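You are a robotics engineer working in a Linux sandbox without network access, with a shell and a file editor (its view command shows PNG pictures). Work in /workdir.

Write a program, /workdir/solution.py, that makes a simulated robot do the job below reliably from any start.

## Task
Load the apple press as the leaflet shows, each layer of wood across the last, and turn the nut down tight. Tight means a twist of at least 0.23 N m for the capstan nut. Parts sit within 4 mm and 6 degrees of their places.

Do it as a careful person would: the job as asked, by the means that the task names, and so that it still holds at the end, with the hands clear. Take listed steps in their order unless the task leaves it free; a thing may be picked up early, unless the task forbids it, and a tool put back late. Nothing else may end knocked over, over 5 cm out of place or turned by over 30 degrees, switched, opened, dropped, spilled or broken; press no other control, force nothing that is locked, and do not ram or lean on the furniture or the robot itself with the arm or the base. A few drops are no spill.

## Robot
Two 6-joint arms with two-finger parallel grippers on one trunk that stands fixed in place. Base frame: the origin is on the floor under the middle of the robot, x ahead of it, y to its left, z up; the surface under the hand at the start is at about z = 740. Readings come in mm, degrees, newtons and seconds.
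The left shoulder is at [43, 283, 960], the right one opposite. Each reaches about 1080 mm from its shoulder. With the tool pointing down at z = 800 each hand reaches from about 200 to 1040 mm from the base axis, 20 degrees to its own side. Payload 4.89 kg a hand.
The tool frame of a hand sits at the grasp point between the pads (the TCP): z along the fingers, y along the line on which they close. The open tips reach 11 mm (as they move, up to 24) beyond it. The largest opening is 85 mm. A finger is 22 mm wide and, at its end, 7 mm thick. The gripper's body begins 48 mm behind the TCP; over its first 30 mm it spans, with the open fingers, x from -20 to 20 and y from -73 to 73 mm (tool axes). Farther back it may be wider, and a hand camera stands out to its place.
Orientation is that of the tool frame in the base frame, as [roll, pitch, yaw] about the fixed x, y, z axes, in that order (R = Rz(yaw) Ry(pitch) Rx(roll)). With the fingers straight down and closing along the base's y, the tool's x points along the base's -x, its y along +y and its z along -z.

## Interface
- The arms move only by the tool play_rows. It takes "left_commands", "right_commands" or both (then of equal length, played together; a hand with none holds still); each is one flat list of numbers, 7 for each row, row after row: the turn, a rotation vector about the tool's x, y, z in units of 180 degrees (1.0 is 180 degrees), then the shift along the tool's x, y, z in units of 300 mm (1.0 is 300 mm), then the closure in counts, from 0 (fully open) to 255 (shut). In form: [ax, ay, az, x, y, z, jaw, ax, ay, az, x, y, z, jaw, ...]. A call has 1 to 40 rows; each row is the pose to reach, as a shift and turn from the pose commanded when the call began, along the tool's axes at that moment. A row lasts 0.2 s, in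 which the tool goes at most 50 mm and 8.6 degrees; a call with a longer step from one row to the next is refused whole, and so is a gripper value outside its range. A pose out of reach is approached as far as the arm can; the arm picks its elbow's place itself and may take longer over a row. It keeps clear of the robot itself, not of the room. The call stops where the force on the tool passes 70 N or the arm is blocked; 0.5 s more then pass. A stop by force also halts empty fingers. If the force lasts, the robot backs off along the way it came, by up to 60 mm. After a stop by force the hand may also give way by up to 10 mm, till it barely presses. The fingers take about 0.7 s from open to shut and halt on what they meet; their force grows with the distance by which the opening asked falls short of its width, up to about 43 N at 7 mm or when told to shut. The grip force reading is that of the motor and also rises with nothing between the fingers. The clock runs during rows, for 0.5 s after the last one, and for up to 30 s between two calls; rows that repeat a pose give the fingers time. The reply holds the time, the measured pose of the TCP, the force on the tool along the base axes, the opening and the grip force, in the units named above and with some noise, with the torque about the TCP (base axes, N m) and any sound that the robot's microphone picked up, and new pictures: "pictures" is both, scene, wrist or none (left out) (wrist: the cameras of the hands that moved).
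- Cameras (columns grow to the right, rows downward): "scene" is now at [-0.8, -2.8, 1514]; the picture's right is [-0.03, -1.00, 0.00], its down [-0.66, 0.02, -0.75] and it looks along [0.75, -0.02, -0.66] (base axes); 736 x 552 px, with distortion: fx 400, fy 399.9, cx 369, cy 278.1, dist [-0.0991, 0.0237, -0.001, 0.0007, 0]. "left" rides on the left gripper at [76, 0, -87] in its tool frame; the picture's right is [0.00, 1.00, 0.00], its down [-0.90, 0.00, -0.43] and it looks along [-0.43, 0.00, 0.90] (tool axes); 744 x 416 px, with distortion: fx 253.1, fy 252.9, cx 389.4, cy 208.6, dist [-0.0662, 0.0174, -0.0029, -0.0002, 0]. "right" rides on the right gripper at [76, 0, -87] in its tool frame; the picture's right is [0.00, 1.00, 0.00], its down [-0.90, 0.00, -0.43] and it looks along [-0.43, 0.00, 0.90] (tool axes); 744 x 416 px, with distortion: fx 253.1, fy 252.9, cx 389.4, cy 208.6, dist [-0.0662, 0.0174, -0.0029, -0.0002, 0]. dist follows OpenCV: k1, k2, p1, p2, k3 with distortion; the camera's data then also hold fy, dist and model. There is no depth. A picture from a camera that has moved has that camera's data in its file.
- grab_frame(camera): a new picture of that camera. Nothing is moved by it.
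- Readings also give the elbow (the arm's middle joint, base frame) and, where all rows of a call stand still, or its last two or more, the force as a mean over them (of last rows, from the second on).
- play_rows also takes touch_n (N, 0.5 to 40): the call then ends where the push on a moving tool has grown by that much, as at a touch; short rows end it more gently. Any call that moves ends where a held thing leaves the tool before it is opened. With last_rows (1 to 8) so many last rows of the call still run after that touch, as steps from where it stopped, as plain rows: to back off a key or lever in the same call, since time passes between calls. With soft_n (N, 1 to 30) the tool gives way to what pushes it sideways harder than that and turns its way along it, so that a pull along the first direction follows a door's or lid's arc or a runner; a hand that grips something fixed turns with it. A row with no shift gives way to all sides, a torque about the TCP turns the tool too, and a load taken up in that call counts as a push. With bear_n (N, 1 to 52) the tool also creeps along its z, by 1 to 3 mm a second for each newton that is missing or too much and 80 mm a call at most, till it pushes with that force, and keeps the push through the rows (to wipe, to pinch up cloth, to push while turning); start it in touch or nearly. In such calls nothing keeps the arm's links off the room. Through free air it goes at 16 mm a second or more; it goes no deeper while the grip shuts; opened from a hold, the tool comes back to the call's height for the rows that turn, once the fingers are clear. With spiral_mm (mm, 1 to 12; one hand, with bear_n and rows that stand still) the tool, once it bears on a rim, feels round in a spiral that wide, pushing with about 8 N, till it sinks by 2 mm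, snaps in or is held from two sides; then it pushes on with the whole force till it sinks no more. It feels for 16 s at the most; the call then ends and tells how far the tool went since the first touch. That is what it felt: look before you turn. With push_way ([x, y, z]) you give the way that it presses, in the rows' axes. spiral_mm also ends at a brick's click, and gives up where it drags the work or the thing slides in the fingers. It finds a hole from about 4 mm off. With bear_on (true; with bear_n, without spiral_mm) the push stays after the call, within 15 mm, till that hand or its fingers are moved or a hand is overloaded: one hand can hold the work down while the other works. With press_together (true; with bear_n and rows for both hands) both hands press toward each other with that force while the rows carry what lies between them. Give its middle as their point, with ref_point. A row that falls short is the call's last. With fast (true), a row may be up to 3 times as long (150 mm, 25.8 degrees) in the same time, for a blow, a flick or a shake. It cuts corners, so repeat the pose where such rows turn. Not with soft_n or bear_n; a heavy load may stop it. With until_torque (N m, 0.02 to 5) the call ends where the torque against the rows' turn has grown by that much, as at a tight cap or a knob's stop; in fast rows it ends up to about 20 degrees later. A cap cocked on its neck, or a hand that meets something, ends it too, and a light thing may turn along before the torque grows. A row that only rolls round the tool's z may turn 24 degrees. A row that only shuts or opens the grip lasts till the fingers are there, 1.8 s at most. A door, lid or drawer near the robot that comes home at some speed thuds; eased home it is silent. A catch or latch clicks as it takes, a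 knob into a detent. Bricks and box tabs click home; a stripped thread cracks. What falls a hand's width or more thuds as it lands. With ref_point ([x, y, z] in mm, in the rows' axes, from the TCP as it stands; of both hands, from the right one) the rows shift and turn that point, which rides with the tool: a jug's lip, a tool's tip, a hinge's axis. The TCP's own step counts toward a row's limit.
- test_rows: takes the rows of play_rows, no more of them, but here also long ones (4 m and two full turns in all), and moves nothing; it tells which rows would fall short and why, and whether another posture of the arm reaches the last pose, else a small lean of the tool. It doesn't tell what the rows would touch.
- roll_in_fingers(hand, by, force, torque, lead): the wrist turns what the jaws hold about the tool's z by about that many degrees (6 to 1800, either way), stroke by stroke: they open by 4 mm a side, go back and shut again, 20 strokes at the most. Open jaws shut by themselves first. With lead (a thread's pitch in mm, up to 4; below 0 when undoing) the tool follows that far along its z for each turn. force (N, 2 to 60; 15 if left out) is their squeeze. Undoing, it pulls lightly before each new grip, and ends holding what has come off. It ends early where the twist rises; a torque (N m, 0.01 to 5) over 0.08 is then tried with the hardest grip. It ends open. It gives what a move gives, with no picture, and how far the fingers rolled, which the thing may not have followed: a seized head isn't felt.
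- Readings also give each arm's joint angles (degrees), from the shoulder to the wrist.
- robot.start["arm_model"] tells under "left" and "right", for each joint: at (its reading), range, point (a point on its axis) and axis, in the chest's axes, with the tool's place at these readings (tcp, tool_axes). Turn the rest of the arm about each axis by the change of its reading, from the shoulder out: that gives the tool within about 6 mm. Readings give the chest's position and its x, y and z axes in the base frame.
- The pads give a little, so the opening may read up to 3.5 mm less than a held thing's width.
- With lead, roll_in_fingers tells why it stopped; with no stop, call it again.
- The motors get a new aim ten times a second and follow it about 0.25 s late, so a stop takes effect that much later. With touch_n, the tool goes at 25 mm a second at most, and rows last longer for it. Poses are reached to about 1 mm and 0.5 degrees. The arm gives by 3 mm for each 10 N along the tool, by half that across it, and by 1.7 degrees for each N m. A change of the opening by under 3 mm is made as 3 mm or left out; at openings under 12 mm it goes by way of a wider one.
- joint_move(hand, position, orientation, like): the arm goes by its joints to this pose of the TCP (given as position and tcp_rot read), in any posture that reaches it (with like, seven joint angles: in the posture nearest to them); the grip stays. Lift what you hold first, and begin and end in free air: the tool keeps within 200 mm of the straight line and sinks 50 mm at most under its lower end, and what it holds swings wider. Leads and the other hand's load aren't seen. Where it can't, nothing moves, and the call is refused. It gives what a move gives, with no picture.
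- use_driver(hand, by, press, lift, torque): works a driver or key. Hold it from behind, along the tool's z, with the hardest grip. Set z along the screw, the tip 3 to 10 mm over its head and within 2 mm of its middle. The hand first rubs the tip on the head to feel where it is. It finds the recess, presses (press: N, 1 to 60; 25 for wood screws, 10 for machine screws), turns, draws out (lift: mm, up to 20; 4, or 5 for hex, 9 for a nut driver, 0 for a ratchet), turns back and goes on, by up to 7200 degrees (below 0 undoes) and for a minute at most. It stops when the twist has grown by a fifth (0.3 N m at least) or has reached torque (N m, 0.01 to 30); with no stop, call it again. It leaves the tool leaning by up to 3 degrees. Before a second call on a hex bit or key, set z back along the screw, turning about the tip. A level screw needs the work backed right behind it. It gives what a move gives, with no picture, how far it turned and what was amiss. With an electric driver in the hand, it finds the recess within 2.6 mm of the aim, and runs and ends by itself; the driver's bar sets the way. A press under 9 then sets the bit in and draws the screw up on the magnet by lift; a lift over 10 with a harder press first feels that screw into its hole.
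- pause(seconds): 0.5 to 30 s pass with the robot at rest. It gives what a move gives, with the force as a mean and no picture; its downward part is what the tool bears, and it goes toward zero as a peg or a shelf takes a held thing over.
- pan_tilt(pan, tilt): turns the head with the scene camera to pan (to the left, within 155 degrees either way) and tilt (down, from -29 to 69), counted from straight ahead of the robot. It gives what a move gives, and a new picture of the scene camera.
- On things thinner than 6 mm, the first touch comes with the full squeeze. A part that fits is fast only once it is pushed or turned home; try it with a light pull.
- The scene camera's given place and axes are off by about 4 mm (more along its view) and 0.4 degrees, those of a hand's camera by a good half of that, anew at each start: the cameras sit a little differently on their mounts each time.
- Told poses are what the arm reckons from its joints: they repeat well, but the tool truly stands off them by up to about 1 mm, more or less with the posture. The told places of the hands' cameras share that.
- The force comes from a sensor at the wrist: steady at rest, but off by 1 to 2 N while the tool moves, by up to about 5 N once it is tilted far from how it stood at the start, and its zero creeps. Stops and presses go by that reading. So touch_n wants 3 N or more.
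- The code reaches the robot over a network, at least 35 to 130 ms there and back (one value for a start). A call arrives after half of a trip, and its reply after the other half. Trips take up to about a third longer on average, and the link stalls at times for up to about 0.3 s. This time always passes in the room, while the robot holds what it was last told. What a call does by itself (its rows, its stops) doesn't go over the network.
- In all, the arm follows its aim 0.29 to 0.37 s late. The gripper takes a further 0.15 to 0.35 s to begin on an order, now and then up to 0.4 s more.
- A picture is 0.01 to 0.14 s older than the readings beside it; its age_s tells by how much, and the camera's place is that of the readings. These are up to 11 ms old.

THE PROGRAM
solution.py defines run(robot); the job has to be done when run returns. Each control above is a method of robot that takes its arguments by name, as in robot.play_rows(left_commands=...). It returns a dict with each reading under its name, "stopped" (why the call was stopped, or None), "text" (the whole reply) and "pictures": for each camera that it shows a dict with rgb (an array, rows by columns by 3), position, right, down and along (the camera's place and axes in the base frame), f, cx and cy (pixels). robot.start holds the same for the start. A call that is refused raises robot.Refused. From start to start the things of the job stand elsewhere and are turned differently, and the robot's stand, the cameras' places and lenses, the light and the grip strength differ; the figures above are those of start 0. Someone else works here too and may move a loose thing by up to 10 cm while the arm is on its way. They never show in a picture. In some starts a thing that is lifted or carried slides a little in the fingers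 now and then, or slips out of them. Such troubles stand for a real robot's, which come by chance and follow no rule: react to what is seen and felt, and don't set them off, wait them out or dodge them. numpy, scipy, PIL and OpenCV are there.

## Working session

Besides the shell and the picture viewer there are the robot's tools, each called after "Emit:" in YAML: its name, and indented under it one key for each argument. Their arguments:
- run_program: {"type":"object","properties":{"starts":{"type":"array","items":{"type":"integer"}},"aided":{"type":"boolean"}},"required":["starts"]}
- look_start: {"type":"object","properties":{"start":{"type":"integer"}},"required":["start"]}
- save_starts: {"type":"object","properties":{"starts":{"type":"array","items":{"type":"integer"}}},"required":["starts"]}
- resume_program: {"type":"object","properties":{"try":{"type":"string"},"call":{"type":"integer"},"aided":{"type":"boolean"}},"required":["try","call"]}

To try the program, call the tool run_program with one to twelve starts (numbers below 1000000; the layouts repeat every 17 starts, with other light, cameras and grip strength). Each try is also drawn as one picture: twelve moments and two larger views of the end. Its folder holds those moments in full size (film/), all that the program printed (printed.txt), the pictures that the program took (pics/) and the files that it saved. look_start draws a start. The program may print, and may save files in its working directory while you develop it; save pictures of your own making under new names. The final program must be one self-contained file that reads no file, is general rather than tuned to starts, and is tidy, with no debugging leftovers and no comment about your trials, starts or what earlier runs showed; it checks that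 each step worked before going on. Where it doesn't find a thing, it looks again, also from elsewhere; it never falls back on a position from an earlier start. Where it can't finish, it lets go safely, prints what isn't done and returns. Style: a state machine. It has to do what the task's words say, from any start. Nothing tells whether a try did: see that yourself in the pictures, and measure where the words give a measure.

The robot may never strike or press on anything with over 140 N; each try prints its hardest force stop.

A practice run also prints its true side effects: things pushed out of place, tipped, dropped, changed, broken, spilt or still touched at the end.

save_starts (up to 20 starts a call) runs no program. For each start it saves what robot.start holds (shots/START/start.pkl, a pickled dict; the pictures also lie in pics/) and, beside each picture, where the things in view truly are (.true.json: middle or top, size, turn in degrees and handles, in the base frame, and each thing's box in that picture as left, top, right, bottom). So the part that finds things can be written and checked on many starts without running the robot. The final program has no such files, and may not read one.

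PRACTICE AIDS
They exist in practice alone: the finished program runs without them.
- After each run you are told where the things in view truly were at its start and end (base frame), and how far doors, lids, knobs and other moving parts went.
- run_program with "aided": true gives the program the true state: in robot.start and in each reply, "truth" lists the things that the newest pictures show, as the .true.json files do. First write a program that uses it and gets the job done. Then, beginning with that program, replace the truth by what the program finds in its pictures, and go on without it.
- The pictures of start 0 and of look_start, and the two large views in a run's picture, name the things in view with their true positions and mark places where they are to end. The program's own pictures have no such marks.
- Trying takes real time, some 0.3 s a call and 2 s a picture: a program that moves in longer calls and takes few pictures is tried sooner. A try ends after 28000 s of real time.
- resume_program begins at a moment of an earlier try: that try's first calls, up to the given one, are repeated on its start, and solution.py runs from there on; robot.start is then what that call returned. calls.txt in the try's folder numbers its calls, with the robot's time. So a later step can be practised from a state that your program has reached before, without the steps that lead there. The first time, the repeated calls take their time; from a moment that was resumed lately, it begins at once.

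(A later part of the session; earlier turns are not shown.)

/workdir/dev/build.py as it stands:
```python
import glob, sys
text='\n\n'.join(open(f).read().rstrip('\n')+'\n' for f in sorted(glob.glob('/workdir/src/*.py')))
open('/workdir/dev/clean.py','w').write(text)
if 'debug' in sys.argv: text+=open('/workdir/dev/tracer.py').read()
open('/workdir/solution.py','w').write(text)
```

```bash
cd /workdir && cat src/30_vision.py
```

```text
# ---------------------------------------------------------------------------------------------
# Pictures, and fitting a shape's outline to them
# ---------------------------------------------------------------------------------------------

RAY_STEPS = np.r_[0:20:2, 20:110:4, 110:260:7.0]
SAMPLES_PER_PIXEL = 2
EDGE_CONTRAST = 0.05
STRAY = 0.08
ABSENT = 0.33  # the match below which a thing is plainly not there

# Spreads: the likely error along and about three axes; the camera's also has the arm's offset.
CAMERA_ERROR = (1.7, 1.7, 3.2, 0.16, 0.16, 0.16, 1.4, 1.4, 1.2)
FIXED = (0.05, 0.05, 0.05, 0.02, 0.02, 0.02)
CLOSE = (1.5, 1.5, 1.0, 1.5, 1.5, 1.5)
SLIDING = (2, 2, 0.05, 0.02, 0.02, 0.02)
STANDING = (4, 4, 0.05, 0.05, 0.05, 1)
LEVEL = (2.5, 2.5, 0.3, 0.2, 0.2, 3)
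LYING = (3, 3, 6, 7, 7, 4)
TUMBLED = (4, 4, 9, 14, 14, 5)


def sample(image, at, method=cv2.INTER_LINEAR):
    return cv2.remap(image, at.astype(np.float32), None, method, borderMode=cv2.BORDER_REPLICATE)


class View:
    """One picture with its camera, and the told pose and opening of the hand that carries it.

    error is shared by all views of a camera: its shift and turn on the mount, and the arm's
    offset. drift is what the arm's posture adds to that offset in this view alone.
    """

    def __init__(self, picture, error, tool=None, width=0.0):
        self.error, self.tool, self.drift = error, tool, np.zeros(3)
        self.told = shift(*picture['position'])
        u, _, v = np.linalg.svd(np.array([picture['right'], picture['down'], picture['along']]).T)
        self.told[:3, :3] = u @ v
        self.focal = np.array([picture['f'], picture.get('fy', picture['f'])])
        self.centre = np.array([picture['cx'], picture['cy']]) - 0.5
        self.lens = picture.get('dist', [0] * 5)
        self.image = cv2.GaussianBlur(picture['rgb'][..., :3].astype(np.float32) + 25, (0, 0), 0.6)
        self.free = np.zeros(self.image.shape[:2], np.uint8)
        self.free[3:-3, 3:-3] = 1
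        if tool is not None:
            self.mask_fingers(width)

    @property
    def pose(self):
        mount = shift(*self.error[:3]) @ turn(self.error[3:6])
        return shift(*self.error[6:] + self.drift) @ self.told @ mount

    def project(self, points):
        pose = self.pose
        x, y, depth = np.moveaxis((points - pose[:3, 3]) @ pose[:3, :3], -1, 0)
        x, y = x / np.maximum(depth, 1e-3), y / np.maximum(depth, 1e-3)
        k1, k2, p1, p2, k3 = self.lens
        r2 = np.minimum(x * x + y * y, 5)
        gain = 1 + r2 * (k1 + r2 * (k2 + r2 * k3))
        bent = np.stack([x * gain + 2 * p1 * x * y + p2 * (r2 + 2 * x * x),
                         y * gain + 2 * p2 * x * y + p1 * (r2 + 2 * y * y)], -1)
        return np.clip(bent * self.focal + self.centre, -5000, 5000)

    def mask_fingers(self, width):
        hand, tool = np.zeros_like(self.free), shift(*self.error[6:]) @ self.tool
        for xs, outline in gripper_pieces(width)[:-3]:
            corners = carry(tool, np.array([(x, y, z) for x in xs for y, z in outline], float))
            cv2.fillConvexPoly(hand, cv2.convexHull(self.project(corners).astype(np.int32)), 1)
        self.free[cv2.dilate(hand, np.ones((9, 9), np.uint8)) > 0] = 0

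    def shows(self, pixels):
        height, width = self.free.shape
        return self.free[np.clip(pixels[..., 1], 0, height - 1).astype(int),
                         np.clip(pixels[..., 0], 0, width - 1).astype(int)] > 0

    def edges_across(self, pixels, normals, reach):
        """The strength (0 to 1) of the edges that cross each normal, up to reach pixels away."""
        count = reach * SAMPLES_PER_PIXEL + 2
        across = np.arange(-count, count + 1)[:, None] / SAMPLES_PER_PIXEL * normals[:, None]
        along = 1.5 * normals[:, None, ::-1] * (1, -1)
        a, b, c = (sample(self.image, pixels[:, None] + across + k * along, cv2.INTER_CUBIC)
                   for k in (-1, 0, 1))
        mean = (a + b + c) / 3
        rise, drift = (mean[:, 2:] - mean[:, :-2]) ** 2, ((c - a)[:, 1:-1] / 3) ** 2
        steep = rise.sum(-1)
        peak = (steep[:, 1:-1] >= steep[:, :-2]) & (steep[:, 1:-1] > steep[:, 2:])
        contrast = ((rise - 2 * drift) / mean[:, 1:-1] ** 2).sum(-1)
        slope = np.sqrt(np.maximum(contrast, 0))[:, 1:-1] * peak
        return slope ** 2 / (slope ** 2 + EDGE_CONTRAST * slope + EDGE_CONTRAST ** 2 / 4)


def outline(thing, eye, others=()):
    """The points and tangents of the thing's edges that nothing hides from the eye."""
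    edges = thing.shape.edges
    points, tangents = carry(thing.pose, edges[:, :3]), edges[:, 3:6] @ thing.pose[:3, :3].T
    points = points + edges[:, 6:] * unit(np.cross(tangents, eye - points))
    rays = points[:, None] + unit(eye - points)[:, None] * RAY_STEPS[:, None]
    seen = thing.distance(rays[:, RAY_STEPS < 2 * thing.shape.radius]).min(1) > -0.2
    seen[seen] = clearance(rays[seen][:, 3:], others, 0).min(1, initial=0) > -1
    return points[seen], tangents[seen]


class Trace:
    """A thing's outline laid over one view, with the picture's edges on either side of it."""

    def __init__(self, thing, view, others, reach):
        points, tangents = outline(thing, view.pose[:3, 3], others)
        pixels = view.project(points)
        along = view.project(points + tangents) - pixels
        scale = view.focal[0] / np.linalg.norm(points - view.pose[:3, 3], axis=1)
        keep = view.shows(pixels) | (thing.shape is PADS)
        keep &= np.linalg.norm(along, axis=1) > 0.3 * scale
        self.points, self.pixels = points[keep], pixels[keep]
        self.normals = unit(along[keep])[:, ::-1] * (1, -1)
        self.view, self.reach = view, reach

    def slopes(self, pivot, axes=np.eye(3)):
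        """How far each sample moves across its edge for each mm and degree of motion."""
        pull = np.stack([((self.view.project(self.points + axis) - self.pixels) * self.normals)
                         .sum(1) for axis in np.eye(3)], 1)
        return np.hstack([pull @ axes, np.radians(np.cross(self.points - pivot, pull)) @ axes])

    def edges(self):
        return self.view.edges_across(self.pixels, self.normals, self.reach)


def offsets_of(edges):
    return (np.arange(edges.shape[1]) - edges.shape[1] // 2) / SAMPLES_PER_PIXEL


def support(edges, moves, blur):
    """How well each sample lies on an edge after each of the moves (samples by moves)."""
    size = math.ceil(2.5 * blur * SAMPLES_PER_PIXEL)
    padded = np.pad(edges, ((0, 0), (size + 1, size + 1)))
    bell = np.exp(-0.5 * (np.arange(-size, size + 1) / SAMPLES_PER_PIXEL / blur) ** 2)
    table = reduce(np.maximum, (gain * np.roll(padded, k - size, 1) for k, gain in enumerate(bell)))
    index = np.rint(moves * SAMPLES_PER_PIXEL).astype(int) + table.shape[1] // 2
    return np.take_along_axis(table, np.clip(index, 0, table.shape[1] - 1), 1)


def settle(edges, slopes, step, prior, spread, blurs):
    """Refine a step so that the samples fall on the nearest strong edges, near the prior."""
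    offsets = offsets_of(edges)
    stiffness = np.diag(4 / np.asarray(spread, float) ** 2)
    for blur in blurs:
        pull = edges ** 2 * np.exp(-0.5 * ((offsets - (slopes @ step)[:, None]) / blur) ** 2)
        pull /= (pull.sum(1, keepdims=True) + STRAY) * blur ** 2
        normal = slopes.T @ (slopes * pull.sum(1, keepdims=True)) + stiffness
        step = np.linalg.solve(normal, slopes.T @ (pull @ offsets) + stiffness @ prior)
    return step


def best_step(edges, slopes, prior, spread, tries):
    """The step that lays the samples best on the edges, and the share that it lays on them."""
    reach = offsets_of(edges)[-1]
    starts = [np.zeros(len(spread))]
    if reach > 5:
        random, some = np.random.default_rng(0), slice(None, None, 1 + len(edges) // 400)
        steps = random.normal(size=(tries, len(spread))) * spread
        steps *= random.uniform(0.2, 1.2, (tries, 1))
        scores = support(edges[some], slopes[some] @ steps.T, max(1.5, reach / 8)).mean(0)
        starts += list(steps[np.argsort(-scores)[:6]])
    blurs = np.geomspace(max(1.5, reach / 6), 0.8, 8)
    steps = np.array([settle(edges, slopes, start, prior, spread, blurs) for start in starts])
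    scores = support(edges, slopes @ steps.T, 1.0).mean(0)
    best = np.argmax(scores - 0.003 * (((steps - prior) / spread) ** 2).sum(1))
    return steps[best], float(scores[best])


def traces_of(thing, views, others, reach):
    others = [other for other in others if other is not thing and other.shape is not CLOTH]
    traces = (Trace(thing, view, others, reach) for view in views)
    return [trace for trace in traces if len(trace.points) >= 8]


def fit(thing, views, others, spread, frame=None, tries=800):
    """The thing at the pose near its own that fits the views best.

    spread gives the likely error along and about the axes of the frame, or else of the thing.
    """
    spread, total = np.asarray(spread, float), np.zeros(6)
    axes = (thing.pose if frame is None else frame)[:3, :3]
    pivot = thing.middle if frame is None else frame[:3, 3]
    others = [other for other in others if other is not thing]
    pixel = min((np.linalg.norm(view.pose[:3, 3] - thing.middle) / view.focal[0] for view in views),
                default=1.0)
    levers = np.cross(axes.T[:, None], thing.points - pivot) * (1, 1, 0.5)
    doubt = max(spread[:3] * (1, 1, 0.5)) + max(np.radians(spread[3:]) * abs(levers).max((1, 2)))
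    for reach in (int(np.clip(2 * doubt / pixel, 5, 36)), 5, 4):
        traces = traces_of(thing, views, others, reach)
        if not traces:
            return Thing(thing.shape, thing.pose)
        step, match = best_step(np.vstack([trace.edges() for trace in traces]),
                                np.vstack([trace.slopes(pivot, axes) for trace in traces]),
                                -total, spread, tries)
        pose = nudged(thing.pose, np.r_[axes @ step[:3], axes @ step[3:]], pivot)
        thing = Thing(thing.shape, pose, match, views)
        total, pivot = total + step, pivot + axes @ step[:3]
    return thing


def calibrate(error, views, pan, spread):
    """Correct a hand camera's error by its own pads, and so that all its views agree on the pan."""
    spread, total = np.r_[CAMERA_ERROR, spread], np.r_[error, np.zeros(6)]
    for reach, count in ((14, 0), (7, 8), (5, 8), (4, 8)):
        pads = [Trace(Thing(PADS, shift(*error[6:]) @ view.tool), view, (), reach)
                for view in views[:5]]
        traces, slopes = pads + traces_of(pan, best_views(pan, views, count), (), reach), []
        for trace in traces:
            eye, moves = trace.view.pose, trace.slopes(pan.middle) * (trace not in pads)
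            slopes.append(np.c_[-trace.slopes(eye[:3, 3], eye[:3, :3]), -moves[:, :3], moves])
        step, _ = best_step(np.vstack([trace.edges() for trace in traces]), np.vstack(slopes),
                            -total, spread, 4000)
        total += step
        error += step[:9]
        pan.pose = nudged(pan.pose, step[9:], pan.middle)


def best_views(thing, views, count):
    """The views that show the thing largest and most completely."""
    points = carry(thing.pose, thing.shape.edges[::5, :3])

    def worth(view):
        sight = view.pose[:3, 3] - thing.middle
        shown = view.shows(view.project(points)).mean()
        return shown ** 2 * view.focal[0] * sight[2] / (sight @ sight)
    return [view for view in sorted(views, key=worth, reverse=True)[:count] if worth(view) > 0.02]
```

```bash
cd /workdir && cat src/60_plan.py
```

```text
# ---------------------------------------------------------------------------------------------
# Planning: grips, routes and places to look from
# ---------------------------------------------------------------------------------------------

STANDOFF = 85.0
WITHDRAW = 32.0
PUSH_RUN_UP, PUSH_HOVER = 8.0, 45.0
PUSH_GIVE = 2.4  # by how much fingers and bag give way before the bag moves
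OVER_PARTS = TABLE + 125
OVER_SPINDLE = TABLE + PAN.height
HUB_SLIP = 38.0  # how far fingers that slip on the nut's hub turn before they bear on its arms


@dataclass(eq=False)
class Grip:
    """The tool's pose in a part's frame, the part's width there, and the opening to come with.

    askew: how far the pads stand off the part's faces. release: the pose, seen from its place,
    in which the part is let go.
    """
    pose: np.ndarray
    width: float
    opening: float
    cost: float
    askew: float
    release: np.ndarray


def pinches(frame, width, cost, leans=(0,), gaps=(16, 8), rolls=(0, -8, 8, -15, 15),
            release=shift()):
    """Grips with the fingertips no lower than the frame's origin, closing along its y."""
    for lean, gap, roll, flip in itertools.product(leans, gaps, rolls, (0, 180)):
        lift = np.dot((11, width / 4), np.sin(np.radians(np.abs((lean, roll)))))
        tips = frame @ shift(z=lift) @ turn(Y, lean) @ turn(X, roll) @ turn(Z, flip)
        extra = (lean / 20) ** 2 + 2 * (gap < gaps[0]) + 1.2 * abs(roll)
        yield Grip(backed(tips @ DOWN, fingertip(width)), width, width + gap, cost + extra,
                   abs(roll), release)


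def board_rightings(toppled, leans):
    """An overturned board is taken across and left aslant, and from there by its raised rim."""
    flat, aslant = BOARD.rests[1:]
    for x in (-16, 16):
        if toppled == 1:
            yield pinches(inverse(flat) @ shift(x, 31, 17), 62, 0, leans, (18, 10), (0,),
                          tipped(25, 24) @ flat)
        else:
            yield pinches(inverse(aslant) @ shift(x, 18, 2), 57, 25, (0,), (18, 10), (0,), aslant)
    if toppled == 2:
        yield pinches(shift(0, 46, 5) @ turn(X, -90), 10, 0, leans, release=tipped(45, 0))


@lru_cache(None)
def grips_for(shape, toppled=0):
    """A bag is let go tipped, so that the finger in its hole keeps off the spindle. A toppled part
    is let go tipped so far that it falls upright, or else into a rest from which it can be."""
    leans = (0, -12, 12, -22, 22, -32, 32)
    spun = [turn(Z, spin) for spin in range(0, 360, 15)]
    ground = inverse(shape.rests[toppled])
    kinds = {
        BOARD: board_rightings(toppled, leans),
        BEAM: (pinches(ground @ shift(x, 0, 21), 20, (x / 15) ** 2, leans, release=tipped(45, -17))
               for x in range(-30, 31, 10)),
        NUT: [pinches(ground @ shift(z=19), 30, 0, leans[:5],
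                      release=tipped(35, -15) if toppled == 1 else tipped(30, -15) @ NUT.rests[1])]
    } if toppled else {
        BAG: (pinches(spin @ shift(0, 41, 14) @ turn(X, -18), 48, 0, gaps=(12,), rolls=(0,),
                      release=spin @ shift(0, 2.5, 1.5) @ tipped(-11, 55.5, 8) @ inverse(spin))
              for spin in spun),
        CAGE: (pinches(turn(Z, slat * CAGE.period) @ shift(72, 0, 69) @ turn(Z, 90), 11, 0,
                       gaps=(17,), rolls=(0, -8, 8)) for slat in range(22)),
        BOARD: (pinches(shift(x, 32, 12), 16, (x / 25) ** 2, leans) for x in range(-30, 31, 6)),
        BLOCK: (pinches(shift(x, 0, z), 22, (x / 25) ** 2 + z / 5, leans)
                for x in range(-36, 37, 9) for z in (4, 9)),
        BEAM: (pinches(shift(x, 0, z), 34, (x / 15) ** 2 + z / 5, leans)
               for x in range(-30, 31, 10) for z in (3.5, 8)),
        WASHER: (pinches(spin @ shift(-lean / 3, 0, 2.5), 42, abs(lean) / 5, (lean,), (14, 7), (0,))
                 for spin in spun[:12] for lean in (0, -7, 7, -13, 13)),
        NUT: (pinches(turn(Z, spin) @ shift(z=5), 31, (spin / 20) ** 2, leans[:5], rolls=(0, -8, 8))
              for spin in (0, -14, 14, -28, 28))}
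    return [grip for kind in kinds[shape] for grip in kind]


def lookalikes(shape, pose):
    """The poses in which a part would count as lying at this one."""
    period = 20 if shape in (WASHER, NUT) else shape.period
    return [pose @ turn(Z, k * period) for k in range(round(360 / period))]


def gaps_along(arm, poses, points, things):
    """How near the tool's points and the arm's links come to the table and to each thing."""
    poses = np.array(poses)
    points, links = carry(poses, points), arm.posture(poses)[2]
    gaps = [min(points[..., 2].min(), links[..., 2].min() - LINK_RADIUS) - TABLE]
    for thing in things:
        gap = min(clearance(points, [thing], 30).min(),
                  clearance(links, [thing], 30 + LINK_RADIUS).min() - LINK_RADIUS)
        gaps.append(max(gap, 2) if thing.shape is CLOTH else gap - 3 * (thing.shape is LEAFLET))
    return np.array(gaps)


def crowding(arm, poses, width, things):
    """The cost of taking the hand through these poses; infinite if it would touch something."""
    gaps = gaps_along(arm, poses, hand_points(round(width)), things)
    return np.inf if gaps.min() < 0.3 else np.maximum(10 / (gaps + 0.5) - 0.5, 0).sum()


def picking_cost(arm, thing, grip, things):
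    tool = thing.pose @ grip.pose
    way_in = [backed(tool, distance) for distance in (0, 12, 30, 55)]
    way_out = [raised(tool, height) for height in (0, 20, 50)]
    return (crowding(arm, way_in, grip.opening, things)
            + crowding(arm, way_out, grip.width, [other for other in things if other is not thing]))


def placing_cost(arm, tool, width, things):
    way = [raised(tool, height) for height in (0, 12, 25, 40, 60, 85)]
    way += [raised(backed(tool, WITHDRAW), height) for height in (0, 30, 60)]
    return crowding(arm, way + [backed(tool, WITHDRAW / 2)], width + 5, things)


@dataclass(eq=False)
class Transfer:
    """Which arm takes which thing by which grip, and where the thing is set down."""
    arm: Arm
    thing: Thing
    grip: Grip
    target: np.ndarray
    cost: float = 0.0


def plan_transfer(arms, thing, targets, clear_height, things, shunned):
    """The cheapest way to bring the thing to one of the targets, coming down from clear_height."""
    if not targets:
        return None
    grips = grips_for(thing.shape, thing.toppled)
    picks = thing.pose @ np.array([grip.pose for grip in grips])
    places = np.array(targets)[:, None] @ np.array([grip.release @ grip.pose for grip in grips])
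    hovers = raised(places, clear_height - targets[0][2, 3])
    grip_costs = np.array([grip.cost + 4 * shunned.count(grip) for grip in grips])
    costs = np.array([grip_costs + arm.strain(picks) + 0.15 * arm.strain(raised(picks, 50))
                      + 0.15 * arm.strain(backed(picks, 45))
                      + 0.3 * arm.strain(places) + arm.strain(hovers) for arm in arms])
    others = [other for other in things if other is not thing]
    pick = lru_cache(None)(lambda a, g: picking_cost(arms[a], thing, grips[g], things))
    best, tried = None, 0
    for flat in np.argsort(costs, axis=None):
        a, t, g = np.unravel_index(flat, costs.shape)
        limit = best.cost if best else np.inf
        if costs[a, t, g] >= limit or tried + pick.cache_info().currsize > (300 if best else 2500):
            break
        cost = costs[a, t, g] + pick(a, g)
        if cost < limit:
            tried += 1
            cost += placing_cost(arms[a], places[t, g], grips[g].width, others)
        if cost < limit:
            best = Transfer(arms[a], thing, grips[g], targets[t] @ grips[g].release, cost)
    return best


def resting_places(shape, things):
    """Poses on free patches of the slates, those that both arms reach most easily first."""
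    others = [thing for thing in things if thing.shape is not SLATE]
    inset = np.linspace(-1, 1, 7) * (135 - shape.radius)
    spots = [slate.pose @ shift(x, y, SLATE.height) for slate in things if slate.shape is SLATE
             for x in inset for y in inset]
    free = [spot for spot in spots
            if clearance(raised(spot, 8)[None, :3, 3], others, 200)[0] > shape.radius + 20]
    free.sort(key=lambda spot: spot[0, 3] + abs(spot[1, 3]))
    yaws = (60, 90, 120) if shape is BOARD else range(0, 360, 30)  # a board's rim faces the robot
    return [shift(*spot[:3, 3]) @ turn(Z, yaw) @ shift(*-shape.middle[:2])
            for spot in free[::4][:4] for yaw in yaws]


@dataclass(eq=False)
class Push:
    """A level stroke of the shut fingers against a thing."""
    thing: Thing
    start: np.ndarray
    end: np.ndarray
    cost: float
    arm: Arm = None


def centring_pushes(bag, centre):
    """Pushes that bring a bag to the centre, or as near to it as their direction allows."""
    offset = (bag.middle - centre) * (1, 1, 0)
    heading = math.degrees(math.atan2(offset[1], offset[0]))
    for lean, slant, spin, z in itertools.product((18, 8, 0, -8, -16), (0, -25, 25),
                                                  range(0, 360, 45), (13, 21)):
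        fingers = shift(76, 0, z) @ turn(X, slant) @ turn(Y, lean) @ turn(Z, spin) @ DOWN
        near = backed(fingers, fingertip(0))
        touching = shift(-BAG.distance(carry(near, hand_points(0))).min() - PUSH_GIVE) @ near
        cost = (z - lean + abs(slant) / 2) / 4 + (spin % 180 != 90)
        for skew in (0, -20, 20, -40, 40, -60, 60):
            side = shift(*bag.pose[:3, 3]) @ turn(Z, heading + skew)
            along, aside, _ = offset @ side[:3, :3]
            yield Push(bag, side @ shift(PUSH_RUN_UP) @ touching, side @ shift(-along) @ touching,
                       cost + 4 * abs(aside))


def freeing_pushes(thing, things):
    """Pushes that bring a hemmed-in part out into the open."""
    others = [other for other in things if other is not thing]
    tall = [other for other in others if other.shape is not SLATE]
    low, high = thing.points[:, 2].min(), thing.points[:, 2].max()
    at_pan_height = thing.points * (1, 1, 0) + (TABLE + 36) * Z  # keeps it from going under the pan
    points = np.vstack([thing.points, at_pan_height])
    at_first = min(clearance(points, others, 0).min(), 0)
    for heading, distance in itertools.product(range(0, 360, 20), (35, 65)):
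        frame = shift(*thing.middle[:2]) @ turn(Z, heading)
        way = points + np.linspace(0, distance, 7)[1:, None, None] * frame[:3, 0]
        if clearance(way, others, 0).min() < at_first - 3 or way[..., 0].min() < AREA[0][0] + 70:
            continue
        local = carry(inverse(frame), points)
        rear = local[abs(local[:, 1]) < 14, 0].min()
        cost = 40 - clearance(way[-1], tall, 40).min() + distance / 20
        for z, (yaw, back) in itertools.product({low + 4, max(low + 4, high - 10)},
                                                ((0, 15), (0, 21), (90, 12))):
            for grip in pinches(frame @ shift(rear - back, 0, z) @ turn(Z, yaw), 0, cost,
                                (0, -15, 15, -30, 30), gaps=(0,), rolls=(0,)):
                end = shift(*(distance + PUSH_RUN_UP) * frame[:3, 0]) @ grip.pose
                yield Push(thing, grip.pose, end, grip.cost)


def plan_push(arms, pushes, things):
    """The cheapest of the pushes for which there is room, or None."""
    pushes, best = list(pushes), None
    if not pushes:
        return None
    starts, ends = np.array([(push.start, push.end) for push in pushes]).swapaxes(0, 1)
    costs = np.array([arm.strain(starts) + arm.strain(raised(starts, PUSH_HOVER)) + arm.strain(ends)
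                      + apart(arm.pose, starts[0]) / 200 + [push.cost for push in pushes]
                      for arm in arms])
    for flat in np.argsort(costs, axis=None):
        a, k = np.unravel_index(flat, costs.shape)
        push, limit = pushes[k], best.cost if best else np.inf
        if costs[a, k] >= limit:
            break
        way_in = [raised(push.start, height) for height in (0, 20, PUSH_HOVER)]
        cost = costs[a, k] + crowding(arms[a], way_in, 0, things)
        if cost < limit:
            cost += crowding(arms[a], glide(push.start, push.end, 20), 0,
                             [other for other in things if other is not push.thing])
        if cost < limit and plan_route(arms[a], way_in[-1], things):
            best = Push(push.thing, push.start, push.end, cost, arms[a])
    return best


def plan_stroke(arms, nut, things, seated):
    """The arm, grip and angle with which the nut can be turned farthest clockwise in one go.

    For a seated nut, a stroke that would end before slipping fingers drive its arms comes last.
    """
    grips = [grip for grip in grips_for(NUT) if not grip.askew]
    angles = np.arange(-5, 130 if seated else 345, 5)
    tools = (nut.pose @ np.array([turn(Z, -angle) for angle in angles]))[None] \
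        @ np.array([grip.pose for grip in grips])[:, None]
    options = []
    for arm in arms:
        strains, rolls = arm.strain(tools), arm.posture(tools)[1]
        fine = np.isfinite(strains) & (abs(np.diff(rolls, prepend=rolls[:, :1])) < 90)
        fine &= np.isfinite(arm.strain(backed(tools, WITHDRAW)))
        for grip, count, strain in zip(grips, np.cumprod(fine, 1).sum(1), strains[:, 1]):
            angle = angles[count - 2]
            short = seated and angle < wrapped(yaw_of(grip.pose), NUT.period) + HUB_SLIP + 15
            cost = 25 * grip.cost + 2 * strain + apart(arm.pose, nut.pose) / 5 - angle
            if count > 6:
                options.append(((short, cost), arm, grip, angle))
    for _, arm, grip, angle in sorted(options, key=lambda option: option[0]):
        if picking_cost(arm, nut, grip, things) < 20:
            return arm, grip, angle
    raise Setback('the nut cannot be reached')


def plan_route(arm, goal, things, load=None):
    """Poses that lead the hand and its load (in the tool frame) round everything, or None."""
    widths = [arm.width] if load else [arm.width, arm.opening]
    points = np.vstack([hand_points(round(width))[::3] for width in widths]
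                       + ([load.points[::2]] if load else []))
    ends = [arm.pose, goal]
    at_ends = np.minimum(*(gaps_along(arm, [end], points, things) for end in ends))
    lowest = [carry(end, points)[:, 2].min() for end in ends]
    floor = OVER_PARTS if apart(*ends) > 120 else min(lowest)
    ways = itertools.product((0, 60, 130, 200), (0, 50, 110, 170), (0, 30), (0, 40))
    for inward, extra, about_tool, long_way in sorted(ways, key=sum):
        corners = [shift(*inward * arm.homeward(end)) @ raised(end, max(floor + extra - low, 0))
                   for end, low in zip(ends, lowest)]
        legs = [(arm.pose, corners[0], False), (*corners, long_way), (corners[1], goal, False)]
        axis = goal[:3, 2] if about_tool else Z
        poses = [pose for a, b, far_round in legs if far_round or not np.allclose(a, b)
                 for pose in glide(a, b, 30 if load else 45, 8, axis, far_round) + [b]] or [goal]
        if arm.can_follow(poses) and all(gaps_along(arm, poses, points, things)
                                         >= np.minimum(at_ends - 3, 22)):
            return poses
    return None


def plan_lookout(arms, point, distance, things, earlier=()):
    """An arm and a pose from which its camera sees the point, unlike the earlier views."""
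    aim = shift(*-np.array([76 - 0.33 * distance, 0, -87 + 0.94 * distance]))
    poses = np.array([shift(*point) @ turn(Z, yaw) @ turn(Y, lean) @ turn(X, roll) @ DOWN @ aim
                      for yaw in range(0, 360, 20) for lean in (0, -12, 12, -24, 24)
                      for roll in (0, -15, 15)])
    eyes = carry(poses, np.array([[76.0, 0, -87]]))[:, 0]
    sights = unit(eyes - point)
    common = 6 * (1 + poses[:, 2, 2]) + 8 * (1 - sights[:, 2])
    for view in earlier:
        common += 6 * np.exp(20 * (sights @ unit(view.pose[:3, 3] - point) - 1))
    costs = np.array([common + arm.strain(poses)
                      + np.linalg.norm(poses[:, :3, 3] - arm.pose[:3, 3], axis=1) / 400
                      + abs(arm.posture(poses)[1] - arm.posture(arm.pose)[1]) / 200
                      for arm in arms])
    for flat in np.argsort(costs, axis=None)[:np.isfinite(costs).sum()]:
        a, k = np.unravel_index(flat, costs.shape)
        if gaps_along(arms[a], [poses[k]], hand_points(round(OPEN)), things).min() > 20:
            return arms[a], poses[k]
    raise Setback('no place to look from')
```

```bash
cd /workdir && cat w/t40.py; cat w/t35.py; cat dev/tracer.py; ls runs 2>/dev/null | tail -12; ls
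```

```text
import sys; sys.path.insert(0,'/workdir/dev')
from rv import *
run='029_start65'
job=load_state(f'runs/{run}/state_0401_TIGHTEN.pkl',14); s=job.scene
for c in (404,408,410,413):
    v=rview(run,c)
    print(c,[(round(p.match,2),p.middle[:2].round(1).tolist()) for p in (fit(s.pan,[v],s.things,(k,k,.05,.02,.02,.02)) for k in (2,4,6,9))])
cv2.imwrite('w/a.png',np.hstack([crop(rview(run,c),np.array([769,23,870.]),150,400) for c in (394,404,413)]))
import sys; sys.path.insert(0,'/workdir/dev')
from rv import *
for f in sorted(glob.glob(sys.argv[1] if sys.argv[1:] else 'runs/02[3-7]*/log.txt')):
    L=open(f).read().split('\n'); run=f.split('/')[1]
    idx=[i for i,l in enumerate(L) if l.startswith('== TIGHTEN')]
    for i in idx:
        rows=[]; pan=None; yaws=[]
        for l in L[i+1:]:
            if l.startswith('=='): break
            m=re.search(r'pan n1 .*?\] (\[.*?\]) yaw',l)
            if m: pan=np.array(eval(m.group(1)))
            m=re.search(r'play (\d+) (.*?) [lr] (\[.*?\]) (\[.*?\]) w([\d.]+) F(\[.*?\]) T(\[.*?\])',l)
            if m and pan is not None:
                p,rot,F,T=(np.array(eval(m.group(k))) for k in (3,4,6,7))
                rows.append((int(m.group(1)),'touch' in m.group(2),T[2]+np.cross((p-pan)/1000,F)[2],np.hypot(*F[:2]),rot[2],float(m.group(5))))
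        k=[j for j,r in enumerate(rows) if r[1]][0]; idle=rows[k][2]
        st=[r for r in rows[k+1:] if r[0]==6]
        print(run[4:],'idle %.2f/%.2f after %.2f:'%(idle,rows[k+1][2],rows[-2][2]),' '.join('%.0f'%(100*(r[2]-idle)) for r in st),'| F%.0f'%st[-1][3],'w',st[0][5],st[-1][5])


# ---- development tracer (appended by dev/build.py debug; never in the final file) ----
import os as _os, pickle as _pickle, time as _time, traceback as _tb, io as _io
_log = open('log.txt', 'w', buffering=1)
_S = dict(calls=0, truth=None, fresh=False, t=0.0)
def say(*a): print(*a, file=_log)
def _r(v, n=1): return np.round(np.asarray(v, float), n).tolist()
def _pose(p): return f'{_r(p[:3, 3])} yaw {yaw_of(p):.1f} tilt {tilt_of(p):.1f}'
_NAMES = {'apple press pan': 'pan', 'slatted cage': 'cage', 'pomace bag': 'bag', 'half-moon board': 'half-moon board',
          'press block': 'block', 'cross beam': 'beam', 'iron washer': 'washer', 'capstan nut': 'nut'}
def _vs(thing):
    ts = [t for t in _S['truth'] or [] if _NAMES.get(t['name']) == thing.shape.name]
    if not ts: return ''
    c = carry(thing.pose, np.array([[0, 31.5 if thing.shape is BOARD else 0, thing.shape.height / 2]]))[0]
    t = min(ts, key=lambda t: np.linalg.norm(c - t['centre']))
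    yaw = t['yaw'] + (90 if thing.shape is BLOCK else 0)
    dy = wrapped(yaw_of(thing.pose) - yaw, thing.shape.period) if thing.shape in (BOARD, BLOCK, BEAM, NUT) else 0
    return f" | ERR {_r(c - t['centre'])} dyaw {dy:.1f} true tilt {t['tilt']}"
_MODE = open('/workdir/dev/mode.txt').read().split()
_dropped = set()
def _dropping(f, kw):
    """Practice of the recovery: lets each part fall once on its way to the press."""
    job = _S.get('job'); key = next(k for k in kw if 'commands' in k); rows = np.reshape(kw[key], (-1, 7))
    if 'drop' not in _MODE or not job or job.state is not State.CARRY or not job.load or len(job.scene.stack) in _dropped or len(rows) < 6 or 'touch_n' in kw:
        return f(**kw)
    _dropped.add(len(job.scene.stack))
    rnd = np.random.default_rng(int(abs(job.arm.pose[:3, 3].sum()) * 1000))
    k = int(rnd.integers(0, min(7, len(rows) - 3)) if rnd.random() < 0.7 else rnd.integers(0, len(rows) - 3))
    rows = rows[:k + 5].copy(); rows[k:, 6] = 255 * (1 - min(job.arm.width + (12 if job.load.shape in (BAG, CAGE) else 7), OPEN) / OPEN)
    f(**{**kw, key: rows.ravel().tolist()}); _S['calls'] += 1
    r = dict(f(**{key: [0, 0, 0, 0, 0, 0, 255] * 2, 'pictures': 'none'}))
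    r['stopped'] = f'TEST DROP of {job.load.shape.name} at row {k}'
    return r
class _Robot:
    def __init__(s, robot): s._r = robot; s.start = robot.start; s.Refused = robot.Refused
    def __getattr__(s, name):
        f = getattr(s._r, name)
        def call(**kw):
            _S['calls'] += 1
            try: r = _dropping(f, kw) if name == 'play_rows' else f(**kw)
            except s.Refused as e:
                say(f"  #{_S['calls']} {name} REFUSED {e}"); raise
            if r.get('pictures') and 'truth' in r: _S['truth'] = r['truth']['things'] if isinstance(r['truth'], dict) else r['truth']
            for _cam, _pic in (r.get('pictures') or {}).items():
                _d = {k: (np.asarray(v).tolist() if k != 'model' else v) for k, v in _pic.items() if k != 'rgb'}
                _d['jpg'] = cv2.imencode('.jpg', _pic['rgb'][..., 2::-1], [1, 96, cv2.IMWRITE_JPEG_SAMPLING_FACTOR, cv2.IMWRITE_JPEG_SAMPLING_FACTOR_444])[1].tobytes()
                _d.update(truth=_S['truth'], camera=_cam, width=_S.get('w' + _cam, 85))
                _pickle.dump(_d, open(f"view_{_S['calls']:04d}.pkl", 'wb'))
            for _h in ('left', 'right'):
                if _h + '_grip_width' in r: _S['w' + _h] = r[_h + '_grip_width']
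            side = next((h for h in ('left', 'right') if h + '_commands' in kw or kw.get('camera') == h or kw.get('hand') == h), None)
            opts = {k: v for k, v in kw.items() if 'commands' not in k and k != 'pictures'}
            n = len(kw.get(f'{side}_commands', [])) // 7
            line = f"  #{_S['calls']} t{r.get('t', 0):.0f} {name[:4]} {n or ''} {opts or ''}"
            if side and name != 'grab_frame':
                line += f" {side[0]} {r[side + '_position']} {r[side + '_tcp_rot']} w{r[side + '_grip_width']} F{r.get(side + '_mean force', r[side + '_wrist_force'])} T{r[side + '_torque']}"
            extra = [l for l in r['text'].split('\n') if not l.startswith(('t:', 'left_', 'right_', 'chest', 'head', 'left joint', 'right joint', 'picture', 'truth', 'stops so far')) and l.strip()]
            if name != 'grab_frame' and extra: line += ' !! ' + ' / '.join(extra)[:300]
            say(line)
            return r
        return call
_fit = fit
def fit(thing, views, others, spread, *a, **k):
    out = _fit(thing, views, others, spread, *a, **k)
    import sys
    caller = sys._getframe(1).f_code.co_name
    if caller == 'refit' or not caller.startswith(('find', '<', 'fits')) or sys._getframe(2).f_code.co_name in ('follow_press', 'measure_nut'):
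        say(f'    fit[{caller}] {thing.shape.name} n{len(views)} m{out.match:.2f} moved {_r(out.middle - thing.middle)} {_pose(out.pose)}{_vs(out)}')
    return out
_SHAPES = {v.name: v for v in list(globals().values()) if isinstance(v, Shape)}
class _P(_pickle.Pickler):
    def persistent_id(s, o):
        if isinstance(o, Shape): return ('shape', o.name)
        if isinstance(o, View): return ('view',)
        if isinstance(o, Place): return ('place', PLACES.index(o))
        if isinstance(o, _Robot): return ('robot',)
        if isinstance(o, State): return ('state', o.name)
        if type(o).__name__ in ('Thing', 'Arm', 'Grip', 'Transfer', 'Scene', 'Push') and id(o) not in s.busy:
            return None
    def reducer_override(s, o):
        if isinstance(o, type) and o.__name__ in ('Thing', 'Arm', 'Grip', 'Transfer', 'Scene', 'Push'):
            return (str, ('class:' + o.__name__,))
        if type(o).__name__ in ('Thing', 'Arm', 'Grip', 'Transfer', 'Scene', 'Push'):
            import types
            return (types.SimpleNamespace, (), dict(vars(o), _cls=type(o).__name__))
        return NotImplemented
def _snapshot(job, state):
    with open(f"state_{_S['calls']:04d}_{state.name}.pkl", 'wb') as f:
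        p = _P(f); p.busy = set(); p.dump((dict(vars(job)), state))
def _restore(path, robot):
    class U(_pickle.Unpickler):
        def persistent_load(s, k):
            return {'shape': lambda: _SHAPES[k[1]], 'view': lambda: None, 'place': lambda: PLACES[k[1]], 'robot': lambda: robot, 'state': lambda: State[k[1]]}[k[0]]()
    fields, state = U(open(path, 'rb')).load()
    seen = {}
    def conv(o):
        if id(o) in seen: return seen[id(o)]
        if hasattr(o, '_cls'):
            new = seen[id(o)] = object.__new__(globals()[o._cls])
            for k, v in vars(o).items():
                if k != '_cls': setattr(new, k, [] if k == 'views' else conv(v))
            return new
        if isinstance(o, list): return [conv(x) for x in o]
        if isinstance(o, tuple): return tuple(conv(x) for x in o)
        if isinstance(o, dict): return {k: conv(x) for k, x in o.items()}
        return o
    return conv(fields), state
def _wrap(state):
    inner = getattr(Job, state.name.lower())
    def method(self):
        c0 = _time.process_time()
        if state is State.SCREW and 'noscrew' in _MODE: return State.FINISH
        say(f"== {state.name} at call {_S['calls']}")
        if state.name in ('CHOOSE', 'CARRY', 'CHECK', 'INSPECT', 'SCREW', 'TIGHTEN', 'RECOVER', 'SEARCH', 'APPROACH', 'SET_ASIDE', 'SURVEY'):
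            try: _snapshot(self, state)
            except Exception as e: say('snapshot failed', repr(e))
        try: out = inner(self)
        except Setback as e:
            say('** SETBACK', e); raise
        if state.name in ('SURVEY', 'SEARCH'):
            say('   mounts', [_r(a.error, 2) for a in self.arms])
            for t in self.scene.things: say(f'   have {t.shape.name} m{t.match:.2f} {_pose(t.pose)}{_vs(t)}')
        if state.name == 'CHOOSE' and out is State.APPROACH:
            t = self.transfer
            say(f'   plan {t.thing.shape.name} {t.arm.side} cost {t.cost:.1f} place {self.place and PLACES.index(self.place)} grip at {_r(t.grip.pose[:3, 3])} lean {180 - tilt_of(t.grip.pose):.0f} askew {t.grip.askew} open {t.grip.opening}')
        if state.name == 'CHOOSE' and out in (State.FREE, State.CENTRE):
            say(f'   push {self.push.thing.shape.name} {self.push.arm.side} cost {self.push.cost:.1f} {_r(self.push.start[:3, 3])} -> {_r(self.push.end[:3, 3])} lean {180 - tilt_of(self.push.start):.0f}')
        if _time.process_time() - c0 > 3: say(f'   cpu {_time.process_time() - c0:.0f} s')
        return out
    setattr(Job, state.name.lower(), method)
for _state in State:
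    if _state is not State.DONE: _wrap(_state)
def run(robot):
    robot = _Robot(robot)
    try:
        if robot.start.get('t', 0) > 0:
            path = open('/workdir/dev/resume.txt').read().strip()
            robot.start = dict(_pickle.load(open('/workdir/shots/0/start.pkl', 'rb')), **robot.start)
            if path.endswith('.py'):
                exec(open(path).read(), globals()); return _resume(robot)
            fields, state = _restore(path, robot)
            _S['calls'] = int(_os.path.basename(path).split('_')[1])
            job = _S['job'] = Job(robot); vars(job).update(fields); job.state = state
            job.run()
        else:
            _S['job'] = Job(robot); _S['job'].run()
    except Exception:
        say(_tb.format_exc()); raise
027_start65
027_start66
027_start67
027_start68
028_start103
028_start104
028_start105
028_start106
028_start107
028_start108
029_start108
029_start65
dev
pics
runs
shots
solution.py
src
start0
w
```

```bash
cd /workdir && cp -r src w/src_v10 && awk '/== SCREW at call 3[6-9]/,/== RECOVER/' runs/029_start65/log.txt | grep -v 'fit\[' | cut -c1-230 | head -50; sed -n 330,340p src/70_job.py
```

```text
== SCREW at call 360
  #361 t843 play 20  r [768.8, 26.7, 989.0] [179.4, -0.2, -165.3] w47.3 F[-0.2, -0.2, -0.4] T[0.05, -0.05, -0.02]
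  #362 t844 play 4  r [769.8, 27.2, 990.1] [-179.7, 0.0, -141.6] w47.3 F[-0.6, -0.4, -0.6] T[0.05, -0.1, -0.02]
  #363 t0 grab  {'camera': 'right'}
  #364 t846 play 3  r [769.4, 27.0, 985.9] [-180.0, -0.2, -128.2] w47.3 F[0.5, -0.2, -0.2] T[0.03, 0.07, -0.02]
  #365 t848 play 7 {'touch_n': 5.0} r [769.4, 27.1, 953.9] [179.6, 0.1, -128.2] w47.3 F[-0.4, 0.2, 0.1] T[-0.01, -0.08, 0.0]
  #366 t850 play 3  r [770.1, 26.2, 953.8] [179.8, 0.1, -128.2] w32.0 F[1.75, -1.37, 0.04] T[0.05, -0.03, 0.0]
  #367 t855 play 21 {'until_torque': 0.13} r [769.7, 26.5, 952.9] [179.4, 0.0, 78.2] w31.6 F[6.0, -2.6, -0.3] T[0.02, -0.01, 0.04]
  #368 t857 play 5 {'until_torque': 0.13} r [770.5, 26.9, 952.8] [179.6, 0.4, 42.0] w31.6 F[8.1, -7.2, -0.2] T[0.07, -0.11, 0.03]
  #369 t859 play 3  r [770.6, 26.8, 952.8] [179.6, 0.4, 42.0] w36.4 F[0.23, -0.73, -0.23] T[0.13, -0.02, -0.01]
  #370 t861 play 7  r [767.1, 29.6, 984.4] [179.9, 0.1, 42.0] w36.4 F[0.2, -0.3, -0.2] T[0.05, 0.0, -0.02]
== SCREW at call 370
  #371 t866 play 20  r [768.0, 28.7, 986.3] [-179.8, -0.1, -159.3] w47.3 F[-0.3, 0.1, -0.5] T[-0.01, -0.06, -0.01]
  #372 t871 play 21  r [769.7, 27.1, 989.0] [-179.9, 0.3, -0.1] w47.3 F[-0.4, -0.3, -0.3] T[0.04, -0.08, -0.02]
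  #373 t0 grab  {'camera': 'right'}
  #374 t873 play 2  r [768.6, 28.1, 984.9] [-179.9, -0.2, 4.2] w47.3 F[0.0, -0.1, -0.4] T[0.03, -0.01, 0.0]
  #375 t875 play 7 {'touch_n': 5.0} r [768.0, 27.5, 952.9] [-179.9, -0.2, 4.2] w47.3 F[-0.3, 0.0, 0.1] T[0.01, -0.06, 0.0]
  #376 t877 play 3  r [768.1, 26.1, 952.7] [179.9, 0.1, 4.3] w31.6 F[-0.4, -2.02, 0.25] T[0.02, 0.01, 0.0]
  #377 t883 play 21 {'until_torque': 0.13} r [772.1, 27.5, 952.3] [-179.7, 0.5, -150.9] w30.9 F[10.1, -6.3, -0.1] T[0.06, -0.21, 0.05]
  #378 t888 play 21 {'until_torque': 0.13} r [769.6, 26.2, 951.3] [179.8, 0.2, 54.1] w30.3 F[13.2, -6.0, -0.2] T[0.09, -0.28, 0.01]
  #379 t890 play 2 {'until_torque': 0.13} r [769.4, 26.3, 951.3] [179.7, -0.1, 39.5] w30.3 F[13.2, -7.7, 0.4] T[-0.19, -0.14, 0.02]
  #380 t892 play 3  r [769.4, 26.3, 951.3] [179.7, -0.1, 39.5] w35.4 F[0.02, -0.4, -0.52] T[0.06, -0.03, -0.02]
  #381 t894 play 7  r [764.6, 29.6, 982.3] [-179.5, 0.0, 39.4] w35.4 F[0.0, -0.5, -0.5] T[0.08, -0.01, -0.02]
== SCREW at call 381
  #382 t898 play 20  r [767.4, 28.5, 985.7] [-179.6, -0.1, -161.9] w47.3 F[0.3, -0.4, -0.3] T[0.06, 0.03, -0.01]
  #383 t901 play 9  r [768.1, 27.5, 986.8] [179.8, 0.0, -98.4] w47.3 F[-0.1, -0.3, -0.6] T[0.05, -0.03, -0.01]
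  #384 t0 grab  {'camera': 'right'}
  #385 t903 play 3  r [770.0, 28.3, 982.6] [179.8, 0.0, -90.6] w47.3 F[-0.4, -0.5, -0.1] T[0.07, -0.08, -0.02]
  #386 t905 play 7 {'touch_n': 5.0} r [769.4, 27.3, 950.6] [-179.7, 0.0, -90.6] w47.3 F[-0.1, -0.4, 0.1] T[0.07, -0.04, -0.01]
  #387 t907 play 3  r [769.8, 27.4, 950.8] [-179.7, 0.0, -90.7] w32.0 F[1.32, -0.1, 0.28] T[0.01, 0.12, 0.0]
  #388 t912 play 21 {'until_torque': 0.13} r [768.9, 28.5, 949.9] [-179.6, 0.0, 113.6] w30.3 F[0.5, 0.3, -0.2] T[0.19, -0.24, 0.0]
  #389 t915 play 10 {'until_torque': 0.13} r [771.3, 27.5, 949.9] [-179.8, -0.4, 39.3] w30.3 F[4.7, 1.1, -0.3] T[0.01, -0.33, 0.02]
  #390 t917 play 3  r [771.3, 27.5, 949.8] [-179.8, -0.3, 39.2] w35.4 F[-0.7, -0.2, -0.18] T[0.03, -0.1, -0.02]
  #391 t919 play 7  r [769.3, 27.2, 982.0] [-179.4, 0.0, 39.1] w35.4 F[-0.1, -0.5, -0.6] T[0.08, -0.03, -0.01]
== SCREW at call 391
  #392 t924 play 20  r [769.1, 27.6, 983.5] [-179.7, 0.1, -161.4] w47.3 F[-0.1, -0.5, 0.1] T[0.08, -0.01, -0.01]
  #393 t929 play 21  r [769.8, 27.5, 985.3] [179.9, -0.2, -2.5] w47.3 F[-0.1, -0.6, -0.1] T[0.08, -0.02, -0.01]
  #394 t0 grab  {'camera': 'right'}
  #395 t933 play 17  r [768.6, 28.0, 982.1] [-179.9, -0.3, -126.7] w47.3 F[-0.3, -0.5, -0.3] T[0.08, -0.05, 0.0]
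  #396 t936 play 7 {'touch_n': 5.0} r [769.3, 27.7, 949.7] [179.8, 0.1, -126.6] w47.3 F[0.0, -0.2, 0.3] T[0.04, -0.01, -0.01]
  #397 t938 play 3  r [770.2, 27.0, 949.9] [-180.0, 0.3, -126.7] w32.0 F[3.26, -0.89, 1.24] T[0.09, -0.03, -0.04]
  #398 t943 play 21 {'until_torque': 0.13} r [770.1, 29.0, 948.9] [179.5, -0.1, 76.3] w30.3 F[15.9, 2.7, -0.4] T[0.05, -0.16, 0.11]
  #399 t944 play 5 {'until_torque': 0.13} r [770.4, 24.5, 949.1] [179.5, 0.3, 60.6] w30.3 F[2.3, -3.1, -0.4] T[0.03, -0.12, -0.11] !! stopped in row 4 (right hand): the torque grew by the amount asked; the commanded pose is now th
  #400 t946 play 3  r [770.4, 24.4, 949.1] [179.5, 0.4, 60.6] w35.4 F[-0.13, -0.12, -0.23] T[0.02, -0.02, 0.0]
  #401 t948 play 7  r [769.6, 26.6, 982.0] [179.5, 0.4, 60.6] w35.4 F[-0.2, -0.5, -0.8] T[0.07, -0.04, -0.01]
== TIGHTEN at call 401
  #402 t953 play 20  r [769.3, 27.2, 985.0] [179.9, 0.0, -141.2] w47.3 F[0.0, -0.1, -0.4] T[0.01, -0.01, -0.02]
  #403 t954 play 2  r [768.0, 28.4, 986.1] [179.9, 0.0, -133.0] w47.3 F[-0.2, -0.4, -0.4] T[0.05, -0.06, -0.02]
  #404 t0 grab  {'camera': 'right'}
** SETBACK the nut is not seen on the spindle
            seen = fit(self.held, [view], self.scene.things, spread, pads, tries=3000)
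            best = seen if best is None or seen.match > max(best.match, 4 * gain) + gain else best
        far_off = [(0, swing) for swing in (-8, 8, -16, 16, -24, 24, -32, 32)]
        far_off += [(slide, 0) for slide in (-14, 14, -28, 28)]
        for slide, swing in far_off if best.match < 0.55 else ():
            pose = nudged(self.held.pose, np.r_[slide * level, swing * level], pads[:3, 3])
            spread = (6 if slide else 2, 2, 4, 3, 5, 3)
            seen = fit(Thing(best.shape, pose), [view], self.scene.things, spread, pads)
            best = seen if seen.match > max(best.match + 0.05, 0.5) else best
        if best.match < 0.42:
            raise Setback(f'the {best.shape.name} is not seen in the fingers')
```

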